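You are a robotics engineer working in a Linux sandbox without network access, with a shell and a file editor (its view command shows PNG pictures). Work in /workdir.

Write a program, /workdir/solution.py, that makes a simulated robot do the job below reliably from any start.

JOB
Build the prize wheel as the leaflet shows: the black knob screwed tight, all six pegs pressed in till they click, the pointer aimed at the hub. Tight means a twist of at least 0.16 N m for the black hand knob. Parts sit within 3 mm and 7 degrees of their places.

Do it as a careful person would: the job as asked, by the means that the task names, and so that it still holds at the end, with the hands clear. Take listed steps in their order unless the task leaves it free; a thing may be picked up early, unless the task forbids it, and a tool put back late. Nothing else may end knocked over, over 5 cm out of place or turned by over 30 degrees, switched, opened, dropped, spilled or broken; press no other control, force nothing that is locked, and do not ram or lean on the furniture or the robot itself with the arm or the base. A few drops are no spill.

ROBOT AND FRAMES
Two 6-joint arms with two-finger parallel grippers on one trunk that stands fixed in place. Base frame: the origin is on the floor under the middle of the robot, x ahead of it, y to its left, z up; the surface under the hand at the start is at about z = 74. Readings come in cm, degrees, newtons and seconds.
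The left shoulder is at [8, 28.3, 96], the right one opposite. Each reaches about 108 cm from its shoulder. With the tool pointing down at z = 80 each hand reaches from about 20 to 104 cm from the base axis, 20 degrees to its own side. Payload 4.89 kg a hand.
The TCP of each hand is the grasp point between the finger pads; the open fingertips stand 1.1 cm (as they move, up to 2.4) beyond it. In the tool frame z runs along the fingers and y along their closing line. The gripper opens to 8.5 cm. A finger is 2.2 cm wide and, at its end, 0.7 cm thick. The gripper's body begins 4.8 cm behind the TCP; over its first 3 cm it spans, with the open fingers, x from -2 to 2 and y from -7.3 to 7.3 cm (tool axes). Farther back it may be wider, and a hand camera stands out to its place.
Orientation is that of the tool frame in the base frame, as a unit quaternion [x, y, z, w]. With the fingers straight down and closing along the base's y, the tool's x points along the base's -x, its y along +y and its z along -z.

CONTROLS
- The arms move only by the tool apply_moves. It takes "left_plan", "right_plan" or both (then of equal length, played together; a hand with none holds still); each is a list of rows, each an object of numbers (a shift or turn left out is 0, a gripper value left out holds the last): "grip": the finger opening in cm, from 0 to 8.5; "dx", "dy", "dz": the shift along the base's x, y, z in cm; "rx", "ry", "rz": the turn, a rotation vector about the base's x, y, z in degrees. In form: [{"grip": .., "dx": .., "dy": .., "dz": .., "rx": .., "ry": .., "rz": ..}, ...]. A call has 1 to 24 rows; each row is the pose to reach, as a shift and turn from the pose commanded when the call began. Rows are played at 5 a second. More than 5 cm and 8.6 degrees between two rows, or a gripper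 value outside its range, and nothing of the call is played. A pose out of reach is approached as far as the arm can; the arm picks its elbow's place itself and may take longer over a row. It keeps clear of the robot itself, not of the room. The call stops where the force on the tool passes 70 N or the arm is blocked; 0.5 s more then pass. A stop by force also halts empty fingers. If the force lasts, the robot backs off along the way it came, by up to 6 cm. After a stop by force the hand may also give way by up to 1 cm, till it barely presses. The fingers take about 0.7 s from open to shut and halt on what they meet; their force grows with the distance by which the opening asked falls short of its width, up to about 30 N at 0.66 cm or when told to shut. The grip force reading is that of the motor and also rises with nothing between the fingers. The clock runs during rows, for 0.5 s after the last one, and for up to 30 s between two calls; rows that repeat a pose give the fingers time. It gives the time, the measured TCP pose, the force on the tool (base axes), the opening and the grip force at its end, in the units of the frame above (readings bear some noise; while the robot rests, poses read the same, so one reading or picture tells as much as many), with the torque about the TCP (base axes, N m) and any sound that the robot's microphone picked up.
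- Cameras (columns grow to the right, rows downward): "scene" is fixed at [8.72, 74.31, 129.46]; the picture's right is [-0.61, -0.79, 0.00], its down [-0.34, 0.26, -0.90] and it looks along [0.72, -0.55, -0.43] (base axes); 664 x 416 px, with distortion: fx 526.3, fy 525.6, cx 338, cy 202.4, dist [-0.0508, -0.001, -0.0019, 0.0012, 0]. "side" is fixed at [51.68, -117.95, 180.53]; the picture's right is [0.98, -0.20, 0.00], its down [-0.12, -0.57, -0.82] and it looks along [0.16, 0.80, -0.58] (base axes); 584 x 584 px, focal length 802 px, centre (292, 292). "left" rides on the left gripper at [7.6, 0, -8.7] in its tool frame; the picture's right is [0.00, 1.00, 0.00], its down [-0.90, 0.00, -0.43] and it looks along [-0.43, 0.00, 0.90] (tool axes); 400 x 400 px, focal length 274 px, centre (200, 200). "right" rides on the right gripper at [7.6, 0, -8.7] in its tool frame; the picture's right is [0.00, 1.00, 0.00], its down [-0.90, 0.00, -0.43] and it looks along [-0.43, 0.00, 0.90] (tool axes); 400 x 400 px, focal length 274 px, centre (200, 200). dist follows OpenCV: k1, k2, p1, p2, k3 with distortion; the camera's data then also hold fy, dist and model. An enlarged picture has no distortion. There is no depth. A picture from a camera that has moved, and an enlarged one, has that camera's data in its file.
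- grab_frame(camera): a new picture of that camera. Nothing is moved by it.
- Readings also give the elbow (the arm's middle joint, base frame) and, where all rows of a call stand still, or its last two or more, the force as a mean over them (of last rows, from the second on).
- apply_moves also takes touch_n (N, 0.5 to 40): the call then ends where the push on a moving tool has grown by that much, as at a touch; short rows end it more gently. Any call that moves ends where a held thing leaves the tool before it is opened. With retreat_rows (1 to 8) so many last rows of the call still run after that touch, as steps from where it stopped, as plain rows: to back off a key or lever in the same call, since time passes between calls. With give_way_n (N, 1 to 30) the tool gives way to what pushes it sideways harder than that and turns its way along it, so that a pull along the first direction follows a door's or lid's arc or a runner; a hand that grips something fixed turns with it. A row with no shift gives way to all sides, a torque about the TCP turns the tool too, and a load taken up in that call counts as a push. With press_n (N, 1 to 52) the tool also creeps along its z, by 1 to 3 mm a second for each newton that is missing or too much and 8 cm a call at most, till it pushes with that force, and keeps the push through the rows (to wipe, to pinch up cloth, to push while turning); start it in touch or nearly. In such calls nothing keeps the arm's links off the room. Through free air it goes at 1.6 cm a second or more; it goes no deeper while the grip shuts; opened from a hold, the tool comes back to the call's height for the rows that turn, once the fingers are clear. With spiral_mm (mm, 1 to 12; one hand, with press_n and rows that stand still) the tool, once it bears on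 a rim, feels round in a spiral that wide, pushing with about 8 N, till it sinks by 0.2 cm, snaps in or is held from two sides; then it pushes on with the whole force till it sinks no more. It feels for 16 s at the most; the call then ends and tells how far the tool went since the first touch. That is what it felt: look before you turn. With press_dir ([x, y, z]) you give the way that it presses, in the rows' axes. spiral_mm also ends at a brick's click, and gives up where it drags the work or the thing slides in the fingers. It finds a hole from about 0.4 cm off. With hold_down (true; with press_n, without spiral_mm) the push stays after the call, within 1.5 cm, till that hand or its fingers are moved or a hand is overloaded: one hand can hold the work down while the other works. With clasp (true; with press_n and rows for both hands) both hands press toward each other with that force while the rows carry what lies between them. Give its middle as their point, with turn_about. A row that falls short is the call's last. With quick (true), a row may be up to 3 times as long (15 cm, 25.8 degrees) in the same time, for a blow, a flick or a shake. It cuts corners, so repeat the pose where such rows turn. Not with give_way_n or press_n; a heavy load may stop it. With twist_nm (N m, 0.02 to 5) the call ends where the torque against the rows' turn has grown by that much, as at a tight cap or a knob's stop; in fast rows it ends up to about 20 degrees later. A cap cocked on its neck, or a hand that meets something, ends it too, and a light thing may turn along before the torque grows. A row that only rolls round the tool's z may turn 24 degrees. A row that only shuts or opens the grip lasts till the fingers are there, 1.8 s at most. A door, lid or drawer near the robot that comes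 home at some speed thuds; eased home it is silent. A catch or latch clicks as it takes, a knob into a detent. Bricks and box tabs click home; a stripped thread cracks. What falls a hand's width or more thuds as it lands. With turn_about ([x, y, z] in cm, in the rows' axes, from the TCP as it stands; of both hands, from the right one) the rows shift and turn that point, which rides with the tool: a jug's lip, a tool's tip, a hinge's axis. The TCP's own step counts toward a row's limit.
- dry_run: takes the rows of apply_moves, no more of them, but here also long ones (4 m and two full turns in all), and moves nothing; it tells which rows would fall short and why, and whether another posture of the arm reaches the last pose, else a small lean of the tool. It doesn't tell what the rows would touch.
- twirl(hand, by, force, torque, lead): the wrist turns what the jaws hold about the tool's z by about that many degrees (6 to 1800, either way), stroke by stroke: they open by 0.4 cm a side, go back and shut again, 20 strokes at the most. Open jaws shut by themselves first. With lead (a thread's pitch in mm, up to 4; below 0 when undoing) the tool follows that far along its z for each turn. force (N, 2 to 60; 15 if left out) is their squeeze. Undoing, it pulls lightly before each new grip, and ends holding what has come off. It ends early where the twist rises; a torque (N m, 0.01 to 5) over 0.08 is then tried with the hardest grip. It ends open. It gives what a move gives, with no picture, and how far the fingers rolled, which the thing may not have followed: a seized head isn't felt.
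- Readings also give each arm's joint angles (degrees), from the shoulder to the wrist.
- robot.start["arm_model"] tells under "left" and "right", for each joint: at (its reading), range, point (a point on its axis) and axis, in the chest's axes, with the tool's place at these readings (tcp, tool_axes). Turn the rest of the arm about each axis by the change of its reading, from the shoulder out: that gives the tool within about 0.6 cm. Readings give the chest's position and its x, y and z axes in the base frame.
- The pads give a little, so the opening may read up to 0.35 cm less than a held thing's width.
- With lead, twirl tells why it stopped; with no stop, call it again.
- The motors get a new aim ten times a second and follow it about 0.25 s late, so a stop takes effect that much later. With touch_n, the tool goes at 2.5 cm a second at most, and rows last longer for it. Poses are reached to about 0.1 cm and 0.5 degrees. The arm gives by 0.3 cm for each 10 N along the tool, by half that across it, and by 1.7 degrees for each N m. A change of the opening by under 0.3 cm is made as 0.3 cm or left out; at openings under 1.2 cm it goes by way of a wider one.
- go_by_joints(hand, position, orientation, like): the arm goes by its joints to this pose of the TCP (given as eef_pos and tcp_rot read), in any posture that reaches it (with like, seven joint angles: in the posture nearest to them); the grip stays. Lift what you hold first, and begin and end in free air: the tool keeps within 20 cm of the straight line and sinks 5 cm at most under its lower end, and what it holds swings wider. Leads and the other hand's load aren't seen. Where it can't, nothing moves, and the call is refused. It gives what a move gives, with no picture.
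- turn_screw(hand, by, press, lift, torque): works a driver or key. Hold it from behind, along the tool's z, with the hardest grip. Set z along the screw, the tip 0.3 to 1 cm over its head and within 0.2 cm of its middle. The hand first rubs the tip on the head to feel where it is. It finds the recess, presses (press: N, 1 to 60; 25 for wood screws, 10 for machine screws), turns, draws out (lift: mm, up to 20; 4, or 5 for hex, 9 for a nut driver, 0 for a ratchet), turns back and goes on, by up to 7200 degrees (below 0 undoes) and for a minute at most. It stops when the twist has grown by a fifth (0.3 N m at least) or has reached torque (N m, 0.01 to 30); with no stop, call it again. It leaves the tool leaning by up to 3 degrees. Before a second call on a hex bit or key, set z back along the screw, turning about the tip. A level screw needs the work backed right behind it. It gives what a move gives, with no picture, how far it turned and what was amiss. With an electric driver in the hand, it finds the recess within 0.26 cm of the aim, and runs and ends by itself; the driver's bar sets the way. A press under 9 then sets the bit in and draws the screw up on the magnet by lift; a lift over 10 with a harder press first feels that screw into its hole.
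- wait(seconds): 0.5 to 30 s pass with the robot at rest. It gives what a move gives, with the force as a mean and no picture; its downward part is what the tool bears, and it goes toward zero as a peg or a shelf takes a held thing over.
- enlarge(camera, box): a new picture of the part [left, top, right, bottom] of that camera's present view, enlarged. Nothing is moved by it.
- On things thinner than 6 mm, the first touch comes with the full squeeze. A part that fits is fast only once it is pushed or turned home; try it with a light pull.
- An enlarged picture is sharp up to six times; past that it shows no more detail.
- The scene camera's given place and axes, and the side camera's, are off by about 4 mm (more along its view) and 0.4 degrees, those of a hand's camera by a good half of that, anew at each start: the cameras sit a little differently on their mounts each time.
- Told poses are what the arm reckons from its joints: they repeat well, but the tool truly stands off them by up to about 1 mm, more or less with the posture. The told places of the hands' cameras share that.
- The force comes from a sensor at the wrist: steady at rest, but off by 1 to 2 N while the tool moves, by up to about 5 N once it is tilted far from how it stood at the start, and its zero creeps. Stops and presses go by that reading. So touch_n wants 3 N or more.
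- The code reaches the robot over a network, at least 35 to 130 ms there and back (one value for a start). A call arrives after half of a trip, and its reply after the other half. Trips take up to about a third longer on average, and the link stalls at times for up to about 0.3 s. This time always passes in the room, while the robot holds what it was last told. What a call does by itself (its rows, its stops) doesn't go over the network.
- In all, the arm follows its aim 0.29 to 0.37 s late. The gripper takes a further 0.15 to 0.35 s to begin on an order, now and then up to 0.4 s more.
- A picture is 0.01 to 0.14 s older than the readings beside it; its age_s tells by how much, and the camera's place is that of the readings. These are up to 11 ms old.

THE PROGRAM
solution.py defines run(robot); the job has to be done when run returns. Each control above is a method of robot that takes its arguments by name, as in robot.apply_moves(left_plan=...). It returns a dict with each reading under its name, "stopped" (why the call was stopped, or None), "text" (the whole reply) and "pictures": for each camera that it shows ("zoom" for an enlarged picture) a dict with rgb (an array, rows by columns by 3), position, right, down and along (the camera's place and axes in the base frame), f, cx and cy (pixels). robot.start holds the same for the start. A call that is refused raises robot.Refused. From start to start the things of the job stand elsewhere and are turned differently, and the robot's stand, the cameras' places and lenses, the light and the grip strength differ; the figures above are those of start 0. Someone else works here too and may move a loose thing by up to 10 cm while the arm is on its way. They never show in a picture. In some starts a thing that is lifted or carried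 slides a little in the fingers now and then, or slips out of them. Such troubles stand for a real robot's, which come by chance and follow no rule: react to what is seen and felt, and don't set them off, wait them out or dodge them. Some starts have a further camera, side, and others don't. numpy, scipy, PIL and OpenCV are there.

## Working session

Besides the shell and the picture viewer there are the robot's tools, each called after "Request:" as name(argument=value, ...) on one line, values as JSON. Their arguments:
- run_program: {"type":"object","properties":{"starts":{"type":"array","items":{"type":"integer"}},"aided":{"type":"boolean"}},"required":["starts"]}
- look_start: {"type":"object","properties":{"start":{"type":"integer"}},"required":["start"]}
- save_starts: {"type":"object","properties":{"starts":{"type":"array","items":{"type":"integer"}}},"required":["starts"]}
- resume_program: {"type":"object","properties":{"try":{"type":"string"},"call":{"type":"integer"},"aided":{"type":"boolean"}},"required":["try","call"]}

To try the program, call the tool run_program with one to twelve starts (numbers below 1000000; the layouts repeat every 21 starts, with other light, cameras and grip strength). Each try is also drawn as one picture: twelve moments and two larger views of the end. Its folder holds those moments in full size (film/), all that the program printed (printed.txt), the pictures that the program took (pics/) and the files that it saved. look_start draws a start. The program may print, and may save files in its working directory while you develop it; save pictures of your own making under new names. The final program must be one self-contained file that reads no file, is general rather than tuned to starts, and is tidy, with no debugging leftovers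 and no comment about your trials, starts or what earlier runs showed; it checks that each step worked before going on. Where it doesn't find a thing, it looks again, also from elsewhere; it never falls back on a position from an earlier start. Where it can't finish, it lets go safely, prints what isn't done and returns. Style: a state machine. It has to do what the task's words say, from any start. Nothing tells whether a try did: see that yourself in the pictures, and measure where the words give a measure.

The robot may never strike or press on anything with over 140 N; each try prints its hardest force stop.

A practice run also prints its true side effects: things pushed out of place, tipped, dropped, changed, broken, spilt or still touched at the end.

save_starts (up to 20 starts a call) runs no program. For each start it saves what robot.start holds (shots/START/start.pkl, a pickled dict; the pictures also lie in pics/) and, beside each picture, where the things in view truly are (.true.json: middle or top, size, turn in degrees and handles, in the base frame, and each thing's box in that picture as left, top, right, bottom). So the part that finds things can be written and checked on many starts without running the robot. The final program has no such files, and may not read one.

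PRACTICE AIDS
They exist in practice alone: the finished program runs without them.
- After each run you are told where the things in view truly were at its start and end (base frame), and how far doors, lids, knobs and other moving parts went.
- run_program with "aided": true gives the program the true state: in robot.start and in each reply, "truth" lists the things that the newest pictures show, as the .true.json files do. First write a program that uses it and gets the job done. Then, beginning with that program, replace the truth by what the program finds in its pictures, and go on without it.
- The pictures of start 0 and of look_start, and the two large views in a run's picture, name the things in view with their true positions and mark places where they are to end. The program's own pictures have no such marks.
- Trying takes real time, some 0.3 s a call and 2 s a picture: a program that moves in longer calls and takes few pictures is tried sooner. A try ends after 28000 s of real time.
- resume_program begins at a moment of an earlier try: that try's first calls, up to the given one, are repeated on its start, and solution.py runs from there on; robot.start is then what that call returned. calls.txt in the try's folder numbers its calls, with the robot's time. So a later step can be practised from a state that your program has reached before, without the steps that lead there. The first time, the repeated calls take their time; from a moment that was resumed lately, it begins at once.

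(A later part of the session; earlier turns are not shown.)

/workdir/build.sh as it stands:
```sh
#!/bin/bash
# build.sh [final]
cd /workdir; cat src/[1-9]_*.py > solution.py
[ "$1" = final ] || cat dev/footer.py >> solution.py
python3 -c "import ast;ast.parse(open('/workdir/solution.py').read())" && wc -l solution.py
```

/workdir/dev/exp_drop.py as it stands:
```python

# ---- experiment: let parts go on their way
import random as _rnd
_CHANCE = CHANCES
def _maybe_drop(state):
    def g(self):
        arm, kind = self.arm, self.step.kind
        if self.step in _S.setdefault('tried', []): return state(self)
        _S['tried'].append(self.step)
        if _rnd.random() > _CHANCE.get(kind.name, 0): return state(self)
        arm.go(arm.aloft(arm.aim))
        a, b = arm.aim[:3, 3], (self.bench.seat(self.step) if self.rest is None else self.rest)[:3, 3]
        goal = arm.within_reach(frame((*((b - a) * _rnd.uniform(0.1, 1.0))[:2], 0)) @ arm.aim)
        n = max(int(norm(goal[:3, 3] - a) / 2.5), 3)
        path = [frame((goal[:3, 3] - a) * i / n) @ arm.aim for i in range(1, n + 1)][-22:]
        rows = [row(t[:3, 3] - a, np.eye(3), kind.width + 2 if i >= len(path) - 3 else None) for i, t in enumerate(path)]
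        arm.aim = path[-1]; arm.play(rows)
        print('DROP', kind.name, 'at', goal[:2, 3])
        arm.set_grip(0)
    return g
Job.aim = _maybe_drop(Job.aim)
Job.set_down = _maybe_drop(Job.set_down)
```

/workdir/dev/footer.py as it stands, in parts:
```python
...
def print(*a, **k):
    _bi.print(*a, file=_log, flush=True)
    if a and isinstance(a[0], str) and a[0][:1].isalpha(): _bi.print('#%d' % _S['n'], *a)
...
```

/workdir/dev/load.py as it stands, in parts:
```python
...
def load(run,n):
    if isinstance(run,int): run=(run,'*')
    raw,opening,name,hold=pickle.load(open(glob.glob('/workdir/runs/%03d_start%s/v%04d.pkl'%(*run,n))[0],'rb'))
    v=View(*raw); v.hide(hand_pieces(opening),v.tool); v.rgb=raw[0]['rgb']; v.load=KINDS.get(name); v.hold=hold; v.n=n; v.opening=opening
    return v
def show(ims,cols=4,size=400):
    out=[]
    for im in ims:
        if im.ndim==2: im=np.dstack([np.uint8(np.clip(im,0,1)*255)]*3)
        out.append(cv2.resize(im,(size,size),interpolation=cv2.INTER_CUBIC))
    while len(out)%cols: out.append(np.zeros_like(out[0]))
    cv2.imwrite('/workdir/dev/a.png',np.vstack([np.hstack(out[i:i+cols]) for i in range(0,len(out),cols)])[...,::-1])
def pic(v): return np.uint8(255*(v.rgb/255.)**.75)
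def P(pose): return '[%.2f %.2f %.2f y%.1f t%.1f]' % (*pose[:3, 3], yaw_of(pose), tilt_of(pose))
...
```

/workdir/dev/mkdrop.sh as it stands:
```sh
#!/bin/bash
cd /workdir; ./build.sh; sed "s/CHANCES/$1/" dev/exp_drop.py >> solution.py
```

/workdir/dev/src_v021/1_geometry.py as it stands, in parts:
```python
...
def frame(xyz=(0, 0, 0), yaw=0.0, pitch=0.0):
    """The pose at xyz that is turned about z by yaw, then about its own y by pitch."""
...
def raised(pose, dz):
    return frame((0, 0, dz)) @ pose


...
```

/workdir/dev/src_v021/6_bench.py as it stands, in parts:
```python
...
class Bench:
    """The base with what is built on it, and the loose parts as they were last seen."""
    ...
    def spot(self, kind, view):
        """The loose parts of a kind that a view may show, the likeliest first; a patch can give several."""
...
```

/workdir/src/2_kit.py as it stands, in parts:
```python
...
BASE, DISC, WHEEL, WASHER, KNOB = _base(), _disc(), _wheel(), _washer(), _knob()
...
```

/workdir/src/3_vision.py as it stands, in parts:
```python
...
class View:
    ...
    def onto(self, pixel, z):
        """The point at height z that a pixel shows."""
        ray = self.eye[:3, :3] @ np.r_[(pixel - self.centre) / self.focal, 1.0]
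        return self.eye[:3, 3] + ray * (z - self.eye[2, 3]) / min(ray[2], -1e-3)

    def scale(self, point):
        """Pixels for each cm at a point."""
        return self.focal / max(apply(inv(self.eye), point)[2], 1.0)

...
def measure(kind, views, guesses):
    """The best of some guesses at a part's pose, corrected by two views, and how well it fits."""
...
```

```bash
cd /workdir; grep -c "out of reach" runs/01[6-9]*/log.txt runs/02*/log.txt | grep -v ":0"; grep -h "out of reach" runs/01[6-9]*/log.txt runs/020*/log.txt | cut -c1-300 | head; cat > dev/t21.py <<'EOF'
exec(open('/workdir/dev/load.py').read())
import re
run=(21,14)
b=Bench(); L=open('/workdir/runs/021_start14/log.txt').read()
m=re.findall(r'off_cloth.*\n\s+-> \[(\S+) (\S+) \S+ y(\S+)',L)[-1]; b.base=frame((float(m[0]),float(m[1]),0),float(m[2])); b.wheel=raised(b.base,2.8)
for f in sorted(glob.glob('/workdir/runs/021_start14/v*.pkl')):
    n=int(f[-8:-4])
    if 160<n<270 or n>700:
        v=load(run,n); s=b.spot(KNOB,v)
        print(n,'%.0f'%v.scale(v.onto(np.array([200,200.]),3)),[(P(p.pose),'%.2f'%p.score) for p in s[:3]])
for ns in ((179,181),(252,254),(713,715)):
    vs=[load(run,n) for n in ns]; g=[p.pose for p in b.spot(KNOB,vs[0])]
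    p,q=measure(KNOB,vs,g); print(ns,len(g),P(p),q)
EOF
python3 dev/t21.py | cut -c1-220
```

```text
runs/021_start17/log.txt:21
163 9 [('[79.86 5.76 5.55 y-110.0 t90.0]', '0.64')]
165 9 [('[80.17 5.55 5.55 y-120.0 t90.0]', '0.66'), ('[79.43 4.34 3.80 y20.0 t0.0]', '0.58')]
167 9 []
170 9 []
173 9 [('[80.13 5.57 5.55 y-120.0 t90.0]', '0.64')]
175 9 []
177 9 [('[80.49 3.55 5.55 y140.0 t90.0]', '0.76'), ('[79.44 4.47 3.80 y0.0 t0.0]', '0.73')]
179 38 [('[79.90 5.70 5.55 y-110.0 t90.0]', '0.81'), ('[79.37 4.32 3.80 y0.0 t0.0]', '0.76')]
181 38 [('[79.49 4.35 3.80 y10.0 t0.0]', '0.80'), ('[80.00 5.76 5.55 y-110.0 t90.0]', '0.79')]
182 10 [('[80.32 3.30 5.55 y130.0 t90.0]', '0.73'), ('[79.48 4.32 3.80 y20.0 t0.0]', '0.66')]
184 9 []
187 9 []
190 9 [('[80.11 5.54 5.55 y-120.0 t90.0]', '0.65')]
192 9 []
194 9 [('[80.34 3.34 5.55 y130.0 t90.0]', '0.76'), ('[79.45 4.44 3.80 y0.0 t0.0]', '0.74')]
197 9 []
199 9 []
202 9 [('[79.90 5.51 5.55 y-120.0 t90.0]', '0.55')]
204 9 [('[68.84 74.39 1.75 y-30.0 t90.0]', '0.50')]
206 45 []
208 45 []
209 12 [('[76.86 69.73 -0.00 y20.0 t0.0]', '0.58'), ('[78.31 69.48 1.75 y170.0 t90.0]', '0.51')]
211 9 []
214 9 []
217 9 [('[80.14 5.57 5.55 y-120.0 t90.0]', '0.63')]
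219 9 []
221 9 [('[80.47 3.49 5.55 y140.0 t90.0]', '0.76'), ('[79.43 4.41 3.80 y20.0 t0.0]', '0.73')]
224 9 []
226 9 []
229 9 [('[80.02 5.52 5.55 y-120.0 t90.0]', '0.52')]
231 9 [('[68.87 74.40 1.75 y-30.0 t90.0]', '0.51')]
233 9 []
236 9 []
239 9 []
241 9 [('[79.73 5.74 5.55 y-100.0 t90.0]', '0.69'), ('[79.47 4.40 3.80 y0.0 t0.0]', '0.62')]
244 9 []
247 9 []
250 9 [('[80.12 5.54 5.55 y-120.0 t90.0]', '0.64')]
252 38 [('[80.05 5.67 5.55 y-110.0 t90.0]', '0.79'), ('[79.62 4.39 3.80 y20.0 t0.0]', '0.70')]
254 38 [('[79.93 5.78 5.55 y-110.0 t90.0]', '0.74'), ('[79.44 4.42 3.80 y20.0 t0.0]', '0.72')]
255 10 [('[78.23 5.09 5.55 y-20.0 t90.0]', '0.55')]
257 9 [('[79.69 5.77 5.55 y-100.0 t90.0]', '0.55')]
260 47 [('[80.03 5.71 5.55 y-110.0 t90.0]', '0.79'), ('[79.53 4.41 3.80 y10.0 t0.0]', '0.71')]
263 9 [('[79.69 5.76 5.55 y-100.0 t90.0]', '0.61')]
265 9 [('[79.72 5.71 5.55 y-100.0 t90.0]', '0.68'), ('[79.45 4.39 3.80 y0.0 t0.0]', '0.61')]
268 9 []
701 47 [('[79.73 5.84 5.55 y-100.0 t90.0]', '0.75'), ('[79.45 4.42 3.80 y20.0 t0.0]', '0.73')]
713 45 [('[66.74 6.86 1.75 y-110.0 t90.0]', '0.82'), ('[66.30 5.58 0.00 y20.0 t0.0]', '0.73')]
715 45 [('[66.61 6.85 1.75 y-110.0 t90.0]', '0.84'), ('[66.12 5.50 0.00 y20.0 t0.0]', '0.79')]
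716 12 [('[64.68 5.23 1.75 y10.0 t90.0]', '0.77'), ('[66.11 5.45 0.00 y0.0 t0.0]', '0.73')]
718 9 [('[66.56 7.00 1.75 y-110.0 t90.0]', '0.73'), ('[66.06 5.71 0.00 y10.0 t0.0]', '0.60')]
721 9 []
724 9 []
726 9 []
728 56 [('[66.63 6.98 1.75 y-110.0 t90.0]', '0.80'), ('[66.11 5.65 0.00 y0.0 t0.0]', '0.68')]
739 45 [('[70.66 3.84 1.75 y-110.0 t90.0]', '0.80'), ('[70.17 2.58 0.00 y20.0 t0.0]', '0.66')]
741 45 [('[70.57 3.85 1.75 y-110.0 t90.0]', '0.82'), ('[70.04 2.49 -0.00 y20.0 t0.0]', '0.73')]
742 12 [('[70.62 3.95 1.75 y-110.0 t90.0]', '0.80'), ('[70.09 2.60 0.00 y0.0 t0.0]', '0.75')]
744 9 [('[70.48 3.92 1.75 y-110.0 t90.0]', '0.77'), ('[69.96 2.60 0.00 y10.0 t0.0]', '0.67')]
747 9 [('[70.01 2.10 0.00 y10.0 t0.0]', '0.86'), ('[70.26 3.59 1.75 y-100.0 t90.0]', '0.83')]
750 9 []
752 9 [('[70.79 3.86 1.75 y-110.0 t90.0]', '0.78'), ('[70.31 2.51 0.00 y20.0 t0.0]', '0.75')]
754 58 [('[70.62 3.84 1.75 y-110.0 t90.0]', '0.82'), ('[70.10 2.51 -0.00 y10.0 t0.0]', '0.67')]
(179, 181) 2 [79.96 5.62 5.55 y-110.2 t90.0] 0.7514036
(252, 254) 2 [79.93 5.60 5.55 y-107.8 t90.0] 0.59926707
(713, 715) 2 [66.61 6.91 1.75 y-108.7 t90.0] 0.7888318
```

```bash
cd /workdir; dev/mkdrop.sh "dict(disc=.3,wheel=.5,washer=.3,knob=1,peg=.4,post=1,pointer=1)"
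```

```text
1684 solution.py
```

Request:
run_program(starts=[15,16,18,17], aided=true)

```text
start 15: the program ran to its end; ended at 2567 s after 1207 calls; force stops 0; side effects: none; picture: runs/022_start15/film.png
truly, at the start (base frame, cm): walnut wheel base middle [81.4, 5.9, 77.6], turned -94.0 degrees; white bearing disc middle [65.0, 37.0, 74.4], turned -177.0 degrees; rainbow wheel middle [81.2, 31.9, 75.4], turned 98.0 degrees; thick brass washer middle [88.5, -21.5, 76.3], turned -90.0 degrees; square pointer post middle [88.5, -11.3, 77.3], turned -90.0 degrees; red pointer middle [88.7, -16.4, 76.6], turned 4.0 degrees; white wheel peg middle [71.2, -13.4, 76.2], turned -90.0 degrees; white wheel peg middle [75.8, -13.4, 76.2], turned -90.0 degrees; white wheel peg middle [71.2, -18.0, 76.2], turned -90.0 degrees; white wheel peg middle [75.8, -18.0, 76.2], turned -90.0 degrees; white wheel peg middle [71.2, -22.6, 76.2], turned -90.0 degrees; white wheel peg middle [75.8, -22.6, 76.2], turned -90.0 degrees; black hand knob middle [65.7, 9.2, 75.3], turned -167.0 degrees
truly, at the end (base frame, cm): walnut wheel base middle [81.4, 5.9, 77.6], turned -94.0 degrees; white bearing disc middle [81.6, 7.8, 76.4], turned 149.0 degrees; rainbow wheel middle [81.6, 7.7, 78.2], turned -94.0 degrees; thick brass washer middle [81.6, 7.7, 79.8], turned -150.0 degrees; square pointer post middle [88.5, -11.3, 77.3], turned -90.0 degrees; red pointer middle [88.8, -16.3, 76.6], turned 3.0 degrees; white wheel peg middle [71.2, -13.4, 76.2], turned -90.0 degrees; white wheel peg middle [75.8, -13.4, 76.2], turned -90.0 degrees; white wheel peg middle [71.2, -18.0, 76.2], turned -90.0 degrees; white wheel peg middle [75.8, -18.0, 76.2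], turned -90.0 degrees; white wheel peg middle [71.2, -22.6, 76.2], turned -90.0 degrees; white wheel peg middle [75.8, -22.6, 76.2], turned -90.0 degrees; black hand knob middle [62.2, -6.8, 75.5], turned 105.0 degrees; gold ball finial middle [68.5, 57.0, 75.1], turned -90.0 degrees; gold ball finial middle [68.5, 62.5, 75.1], turned -90.0 degrees; candy chalkboard middle [68.5, 71.3, 78.4], turned -90.0 degrees
#75 DROP wheel at [81.36 16.24]
#76 aim: the wheel slipped out of the fingers
#119 DROP washer at [ 87.09 -15.58]
#120 aim: the washer slipped out of the fingers
#141 pick: the fingers did not get hold of the washer
#202 DROP knob at [71.81  8.55]
#203 aim: the knob slipped out of the fingers
#217 pick: the knob is not where it was
#294 find: the knob is nowhere to be seen
#404 find: the knob is nowhere to be seen
#487 find: the knob is nowhere to be seen
#570 find: the knob is nowhere to be seen
#679 find: the knob is nowhere to be seen
#789 find: the knob is nowhere to be seen
#874 find: the knob is nowhere to be seen
#896 pick: the knob is not where it was
#996 find: the knob is nowhere to be seen
#1106 find: the knob is nowhere to be seen
#1206 find: the knob is nowhere to be seen
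#1207 not done: knob, peg, peg, peg, peg, peg, peg, post, pointer

start 16: the program ran to its end; ended at 1068 s after 546 calls; force stops 0; side effects: none; picture: runs/022_start16/film.png
truly, at the start (base frame, cm): walnut wheel base middle [88.8, 17.6, 77.6], turned -94.0 degrees; white bearing disc middle [67.1, 29.2, 74.4], turned -144.0 degrees; rainbow wheel middle [88.9, 45.4, 75.4], turned 171.0 degrees; thick brass washer middle [87.9, -11.2, 76.3], turned 6.0 degrees; square pointer post middle [88.5, -1.3, 77.3], turned -90.0 degrees; red pointer middle [88.1, -6.5, 76.6], turned 0.0 degrees; white wheel peg middle [71.2, -3.4, 76.2], turned -90.0 degrees; white wheel peg middle [75.8, -3.4, 76.2], turned -90.0 degrees; white wheel peg middle [71.2, -8.0, 76.2], turned -90.0 degrees; white wheel peg middle [75.8, -8.0, 76.2], turned -90.0 degrees; white wheel peg middle [71.2, -12.6, 76.2], turned -90.0 degrees; white wheel peg middle [75.8, -12.6, 76.2], turned -90.0 degrees; black hand knob middle [73.8, 20.9, 75.3], turned 32.0 degrees; gold ball finial middle [68.5, 67.0, 75.1], turned -90.0 degrees; orange candy cup middle [77.5, 70.0, 75.7], turned -90.0 degrees; gold ball finial middle [68.5, 72.5, 75.1], turned -90.0 degrees
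truly, at the end (base frame, cm): walnut wheel base middle [88.6, 17.6, 77.6], turned -97.0 degrees; white bearing disc middle [88.9, 19.5, 76.4], turned -154.0 degrees; rainbow wheel middle [88.9, 19.5, 78.2], turned -96.0 degrees; thick brass washer middle [88.9, 19.5, 79.8], turned -15.0 degrees; square pointer post middle [87.5, 8.4, 77.2], turned 174.0 degrees; red pointer middle [87.5, 8.7, 79.1], turned -96.0 degrees; white wheel peg middle [89.6, 26.9, 78.4], turned -78.0 degrees; white wheel peg middle [88.2, 12.1, 78.4], turned -52.0 degrees; white wheel peg middle [82.2, 16.4, 78.4], turned -129.0 degrees; white wheel peg middle [82.9, 23.8, 78.5], turned -65.0 degrees; white wheel peg middle [94.9, 15.2, 78.4], turned -48.0 degrees; white wheel peg middle [95.6, 22.6, 78.4], turned -20.0 degrees; black hand knob middle [88.9, 19.5, 81.5], turned 93.0 degrees; gold ball finial middle [68.5, 67.0, 75.1], turned -90.0 degrees; gold ball finial middle [68.5, 72.5, 75.1], turned -90.0 degrees
#50 DROP disc at [69.86 27.9 ]
#51 aim: the disc slipped out of the fingers
#156 DROP knob at [85.88 19.69]
#157 aim: the knob slipped out of the fingers
#344 DROP peg at [75.5   3.57]
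#345 aim: the peg slipped out of the fingers
#391 DROP peg at [81.14 14.5 ]
#392 aim: the peg slipped out of the fingers
#450 DROP post at [87.46  8.03]
#451 aim: the post slipped out of the fingers
#517 DROP pointer at [86.08 -4.88]
#518 set_down: the pointer slipped out of the fingers
#546 the prize wheel is built

start 18: the program ran to its end; ended at 2953 s after 1397 calls; force stops 0; side effects: none; picture: runs/022_start18/film.png
truly, at the start (base frame, cm): walnut wheel base middle [86.0, 13.9, 77.6], turned -5.0 degrees; white bearing disc middle [70.1, 30.7, 74.4], turned -58.0 degrees; rainbow wheel middle [87.8, 41.1, 75.4], turned -113.0 degrees; thick brass washer middle [88.5, -11.5, 76.3], turned -90.0 degrees; square pointer post middle [88.5, -1.3, 77.3], turned -90.0 degrees; red pointer middle [88.1, -6.5, 76.6], turned 0.0 degrees; white wheel peg middle [71.2, -3.4, 76.2], turned -90.0 degrees; white wheel peg middle [75.8, -3.4, 76.2], turned -90.0 degrees; white wheel peg middle [71.2, -8.0, 76.2], turned -90.0 degrees; white wheel peg middle [75.8, -8.0, 76.2], turned -90.0 degrees; white wheel peg middle [71.2, -12.6, 76.2], turned -90.0 degrees; white wheel peg middle [75.8, -12.6, 76.2], turned -90.0 degrees; black hand knob middle [65.6, 7.1, 75.3], turned -10.0 degrees; gold ball finial middle [68.5, 67.0, 75.1], turned -90.0 degrees
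truly, at the end (base frame, cm): walnut wheel base middle [86.0, 13.9, 77.6], turned -5.0 degrees; white bearing disc middle [84.1, 14.1, 76.4], turned -53.0 degrees; rainbow wheel middle [84.1, 14.0, 78.2], turned -5.0 degrees; thick brass washer middle [84.1, 14.1, 79.8], turned -125.0 degrees; square pointer post middle [88.5, -1.3, 77.3], turned -90.0 degrees; red pointer middle [88.1, -6.5, 76.6], turned 0.0 degrees; white wheel peg middle [71.2, -3.4, 76.2], turned -90.0 degrees; white wheel peg middle [75.8, -3.4, 76.2], turned -90.0 degrees; white wheel peg middle [71.2, -8.0, 76.2], turned -90.0 degrees; white wheel peg middle [75.8, -8.0, 76.2], turned -90.0 degrees; white wheel peg middle [71.2, -12.6, 76.2], turned -90.0 degrees; white wheel peg middle [75.8, -12.6, 76.2], turned -90.0 degrees; black hand knob middle [71.3, 1.8, 75.3], turned 52.0 degrees; gold ball finial middle [68.5, 67.0, 75.1], turned -90.0 degrees; gold ball finial middle [68.5, 72.5, 75.1], turned -90.0 degrees
#54 DROP disc at [82.01 16.48]
#55 aim: the disc slipped out of the fingers
#92 DROP wheel at [84.9  20.04]
#93 aim: the wheel slipped out of the fingers
#180 DROP knob at [73.03  9.88]
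#181 aim: the knob slipped out of the fingers
#264 find: the knob is nowhere to be seen
#345 find: the knob is nowhere to be seen
#455 find: the knob is nowhere to be seen
#535 find: the knob is nowhere to be seen
#615 find: the knob is nowhere to be seen
#696 find: the knob is nowhere to be seen
#862 find: the knob is nowhere to be seen
#946 find: the knob is nowhere to be seen
#1085 find: the knob is nowhere to be seen
#1161 find: the knob is nowhere to be seen
#1282 find: the knob is nowhere to be seen
#1396 find: the knob is nowhere to be seen
#1397 not done: knob, peg, peg, peg, peg, peg, peg, post, pointer

start 17: the program ran to its end; ended at 2851 s after 1297 calls; force stops 0; side effects: none; picture: runs/022_start17/film.png
truly, at the start (base frame, cm): walnut wheel base middle [90.2, 10.2, 77.6], turned -73.0 degrees; white bearing disc middle [71.2, 22.1, 74.4], turned -177.0 degrees; rainbow wheel middle [88.5, 38.4, 75.4], turned -23.0 degrees; thick brass washer middle [93.5, -21.5, 76.3], turned -90.0 degrees; square pointer post middle [93.5, -11.3, 77.3], turned -90.0 degrees; red pointer middle [93.1, -16.5, 76.6], turned 0.0 degrees; white wheel peg middle [76.2, -13.4, 76.2], turned -90.0 degrees; white wheel peg middle [80.8, -13.4, 76.2], turned -90.0 degrees; white wheel peg middle [76.2, -18.0, 76.2], turned -90.0 degrees; white wheel peg middle [80.8, -18.0, 76.2], turned -90.0 degrees; white wheel peg middle [76.2, -22.6, 76.2], turned -90.0 degrees; white wheel peg middle [80.8, -22.6, 76.2], turned -90.0 degrees; black hand knob middle [69.2, -6.0, 75.3], turned 26.0 degrees; gold ball finial middle [73.5, 57.0, 75.1], turned -90.0 degrees
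truly, at the end (base frame, cm): walnut wheel base middle [90.2, 10.2, 77.6], turned -73.0 degrees; white bearing disc middle [89.6, 12.0, 76.4], turned 170.0 degrees; rainbow wheel middle [89.6, 11.9, 78.2], turned -73.0 degrees; thick brass washer middle [89.6, 12.0, 79.8], turned -118.0 degrees; square pointer post middle [93.5, -11.3, 77.3], turned -90.0 degrees; red pointer middle [93.1, -16.5, 76.6], turned 0.0 degrees; white wheel peg middle [76.2, -13.4, 76.2], turned -90.0 degrees; white wheel peg middle [80.8, -13.4, 76.2], turned -90.0 degrees; white wheel peg middle [76.2, -18.0, 76.2], turned -90.0 degrees; white wheel peg middle [80.8, -18.0, 76.2], turned -90.0 degrees; white wheel peg middle [76.2, -22.6, 76.2], turned -90.0 degrees; white wheel peg middle [80.8, -22.6, 76.2], turned -90.0 degrees; black hand knob middle [67.9, -7.3, 75.5], turned 18.0 degrees; gold ball finial middle [73.5, 57.0, 75.1], turned -90.0 degrees; gold ball finial middle [73.5, 62.5, 75.1], turned -90.0 degrees; candy chalkboard middle [73.5, 71.3, 78.4], turned -90.0 degrees
#74 DROP wheel at [89.52 14.16]
#75 aim: the wheel slipped out of the fingers
#88 pick: the left arm was stopped on its way
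#180 DROP knob at [78.92  2.51]
#181 aim: the knob slipped out of the fingers
#280 find: the knob is nowhere to be seen
#383 find: the knob is nowhere to be seen
#530 find: the knob is nowhere to be seen
#552 pick: the knob is not where it was
#651 find: the knob is nowhere to be seen
#765 find: the knob is nowhere to be seen
#855 find: the knob is nowhere to be seen
#992 find: the knob is nowhere to be seen
#1023 pick: the knob is not where it was
#1086 find: the knob is nowhere to be seen
#1273 find: the knob is nowhere to be seen
#1295 pick: the knob is not where it was
#1297 not done: knob, peg, peg, peg, peg, peg, peg, post, pointer
```

```bash
cd /workdir; python3 dev/brief.py '022_start16' | cut -c1-300; for s in 15 18 17; do echo == $s; grep -n "measure v\|glossy_black\| black q\|chose" runs/022_start$s/log.txt | sed -n 1,200p | grep -A14 -m1 "knob" | cut -c1-160; done
```

```text
## 022_start16

disc: l#46 l0 thud !!DROP disc at [69.86 27.9 ] !!aim: the disc slipped out of the fingers <recover>
disc: l#65 l-0 g-0.04
whee: l#85 l-0 g-0.03 w+0
wash: r#115 l0 <set_down>
wash: l#133 l0 g-0.01 w+0
knob: l#152 l-0 !!DROP knob at [85.88 19.69] !!aim: the knob slipped out of the fingers <recover>
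knob: (v171 glossy_black 0.62) l#174 l30 <set_down>
knob: l#190 l-0 tw 0.2 0.22 0.24 w+3
peg: l#278 l6 g0.40 <click> g0.08 snap w-0
peg: l#299 l2 g0.48 <click> g0.13 snap w+0
peg: l#320 l-0 g0.46 <click> g0.14 snap w+0
peg: l#340 l-0 thud !!DROP peg at [75.5   3.57] !!aim: the peg slipped out of the fingers <recover>
peg:
peg: l#365 l30 g0.52 <click> g0.28 snap w+0
peg: l#387 l0 thud !!DROP peg at [81.14 14.5 ] !!aim: the peg slipped out of the fingers <recover>
peg: l#406 l0 g0.48 <click> g0.17 snap w+0
peg: l#426 l-0 g0.42 <click> snap w+2
post: l#446 l6 thud !!DROP post at [87.46  8.03] !!aim: the post slipped out of the fingers <recover>
post: l#468 l30 <set_down>
post: r#487 l35 g0.02 w+1
poin: r#513 l0 thud !!DROP pointer at [86.08 -4.88] !!set_down: the pointer slipped out of the fingers <recover>
poin: l#534 l10 g-0.05 w+2 !!the prize wheel is built
== 15
291:      measure v191 knob 3 guesses -> [65.59 9.09 0.00 y13.2 t0.0] q1.00
292:   chose [65.59 9.09 0.00 y13.2 t0.0] 1.00 of ['66,9,0.0:1.00']
297:      fit v196 black q1.00 [-0.01  0.05  0.   -0.   -0.    0.04]
322:      measure v210 knob 3 guesses -> [60.78 -7.94 1.75 y46.6 t90.0] q0.47
323:   chose [60.78 -7.94 1.75 y46.6 t90.0] 1.00 of ['61,-8,1.8:1.00']
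329:      fit v217 glossy_black q0.32 [-0.14 -0.05 -0.    0.   -0.   -4.78]
346:      measure v224 knob 3 guesses -> [61.27 -5.69 1.63 y-53.9 t99.2] q0.42
347:   chose [61.82 -6.72 0.00 y20.0 t0.0] 0.89 of []
355:      measure v235 knob 1 guesses -> [97.49 -0.93 0.59 y-68.0 t90.0] q0.09
356:   chose [97.68 -2.97 1.75 y110.0 t90.0] 0.60 of []
375:      measure v264 knob 1 guesses -> [68.83 73.59 3.10 y-6.3 t0.0] q0.10
376:   chose [70.03 74.06 -0.00 y0.0 t0.0] 0.59 of []
416:      measure v310 knob 3 guesses -> [63.52 -7.04 1.75 y174.5 t90.0] q0.42
417:   chose [62.06 -6.95 0.00 y0.0 t0.0] 0.63 of ['98,-3,1.8:0.53']
425:      measure v319 knob 1 guesses -> [97.69 -3.06 3.30 y83.1 t90.0] q0.12
== 18
254:      measure v169 knob 3 guesses -> [65.62 7.08 -0.00 y-10.2 t0.0] q1.00
255:   chose [65.62 7.08 -0.00 y-10.2 t0.0] 1.00 of ['66,7,-0.0:1.00']
260:      fit v174 black q0.99 [ 0.    0.02  0.   -0.   -0.   -0.22]
285:      measure v188 knob 3 guesses -> [71.29 1.80 -0.99 y-8.1 t0.0] q1.00
286:   chose [71.12 2.16 0.00 y20.0 t0.0] 0.85 of []
294:      measure v199 knob 1 guesses -> [70.57 0.61 1.09 y54.3 t108.0] q0.55
295:   chose [71.98 2.44 1.75 y-120.0 t90.0] 0.74 of []
313:      measure v228 knob 1 guesses -> [77.33 84.87 0.81 y14.3 t0.0] q0.12
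314:   chose [76.98 84.49 0.00 y0.0 t0.0] 0.57 of ['78,78,0.0:0.71']
318:      measure v233 knob 1 guesses -> [77.71 77.49 1.55 y22.7 t0.0] q0.24
319:   chose [77.54 77.99 0.00 y20.0 t0.0] 0.71 of []
360:      measure v280 knob 1 guesses -> [71.17 0.69 -1.10 y-7.0 t0.0] q0.30
361:   chose [71.14 1.29 0.00 y0.0 t0.0] 0.82 of ['72,1,1.7:0.76']
365:      measure v285 knob 1 guesses -> [71.12 0.31 -0.00 y83.5 t64.0] q0.66
366:   chose [71.55 0.76 1.75 y90.0 t90.0] 0.76 of []
== 17
257:      measure v169 knob 3 guesses -> [69.24 -6.03 0.00 y25.6 t0.0] q1.00
258:   chose [69.24 -6.03 0.00 y25.6 t0.0] 1.00 of ['69,-6,0.0:1.00']
263:      fit v174 black q0.99 [-0.01  0.01  0.   -0.   -0.   -0.03]
288:      measure v188 knob 3 guesses -> [67.63 -6.04 1.10 y-73.0 t90.0] q0.38
289:   chose [68.22 -7.05 0.00 y20.0 t0.0] 0.89 of []
296:      measure v198 knob 1 guesses -> [88.77 -38.05 -2.19 y10.1 t0.0] q0.00
297:   chose [88.65 -38.75 0.00 y0.0 t0.0] 0.56 of []
314:      measure v223 knob 1 guesses -> [61.08 5.52 2.52 y9.2 t0.0] q0.00
315:   chose [61.49 6.34 0.00 y20.0 t0.0] 0.59 of []
332:      measure v250 knob 1 guesses -> [61.43 36.63 -0.64 y19.6 t90.0] q0.12
333:   chose [63.74 36.40 1.75 y-160.0 t90.0] 0.49 of []
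371:      measure v294 knob 3 guesses -> [66.70 -8.07 1.75 y34.5 t90.0] q0.41
372:   chose [67.08 -8.72 1.75 y50.0 t90.0] 0.78 of ['89,-39,0.0:0.57']
376:      measure v299 knob 1 guesses -> [89.30 -39.67 -2.28 y25.4 t0.0] q0.00
377:   chose [88.67 -38.80 0.00 y10.0 t0.0] 0.57 of []
```

```bash
cd /workdir; cat > /tmp/v.py <<'EOF'
exec(open('/workdir/dev/load.py').read())
show([pic(load((22,s),n)) for s,n in ((15,210),(15,212),(15,217),(15,224),(18,188),(18,190),(17,188),(17,190))],4,400)
EOF
python3 /tmp/v.py; ls runs/022_start15 | grep -v "^[fv]0\|^[fv]1"; grep -n "#14[01] \|#13[5-9] " runs/022_start15/log.txt | cut -c1-260; grep -n "#8[5-8] " runs/022_start17/log.txt | cut -c1-300
```

```text
calls.txt
film
film.png
log.txt
pics
printed.txt
solution.py
202:   #135 t247 r  [76.09 -26.37 16.13 y48.5 l0.1] F[ 0.  -0.2 -0.2] T[0.03, 0.0, 0.0] o4.04  
203:   #136 t250 r  [87.36 -19.60 7.52 y74.7 l-0.1] F[-0.4 -0.5  0. ] T[0.08, -0.05, 0.01] o4.04  
206:   #138 t251 r  [87.31 -19.68 5.98 y74.7 l-0.1] F[-0.7 -0.2 -0.1] T[0.05, -0.09, 0.02] o4.04  
207:   #139 t252 r {'touch_n': 8} [87.32 -19.67 5.10 y74.7 l-0.1] F[ 0.  -0.2  0.2] T[0.03, 0.02, 0.0] o4.04  
208:   #140 t254 r  [87.33 -19.68 5.10 y74.7 l-0.1] F[ 0.  -0.6 -0.4] T[0.1, 0.0, 0.0] o0.00  
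209:   #141 t256 r  [87.33 -19.68 5.10 y74.7 l-0.1] F[-0.1 -0.6 -0.3] T[0.11, -0.02, 0.01] o4.00  
126:   #85 t150 l  [89.61 21.71 8.32 y26.6 l-0.2] F[-0.2 -0.3  0.1] T[0.04, -0.01, 0.03] o4.54  
129:   #87 t151 l  [89.57 21.71 6.80 y26.1 l-0.2] F[0.3 0.1 0.1] T[0.0, 0.06, 0.03] o4.54  
130:   #88 t153 l {'touch_n': 8} [89.68 21.65 5.43 y26.0 l-0.1] F[-0.2  1.1  1.7] T[-0.02, 0.08, 0.0] o4.54 STOP stopped in row 6 (left hand): touch 
```

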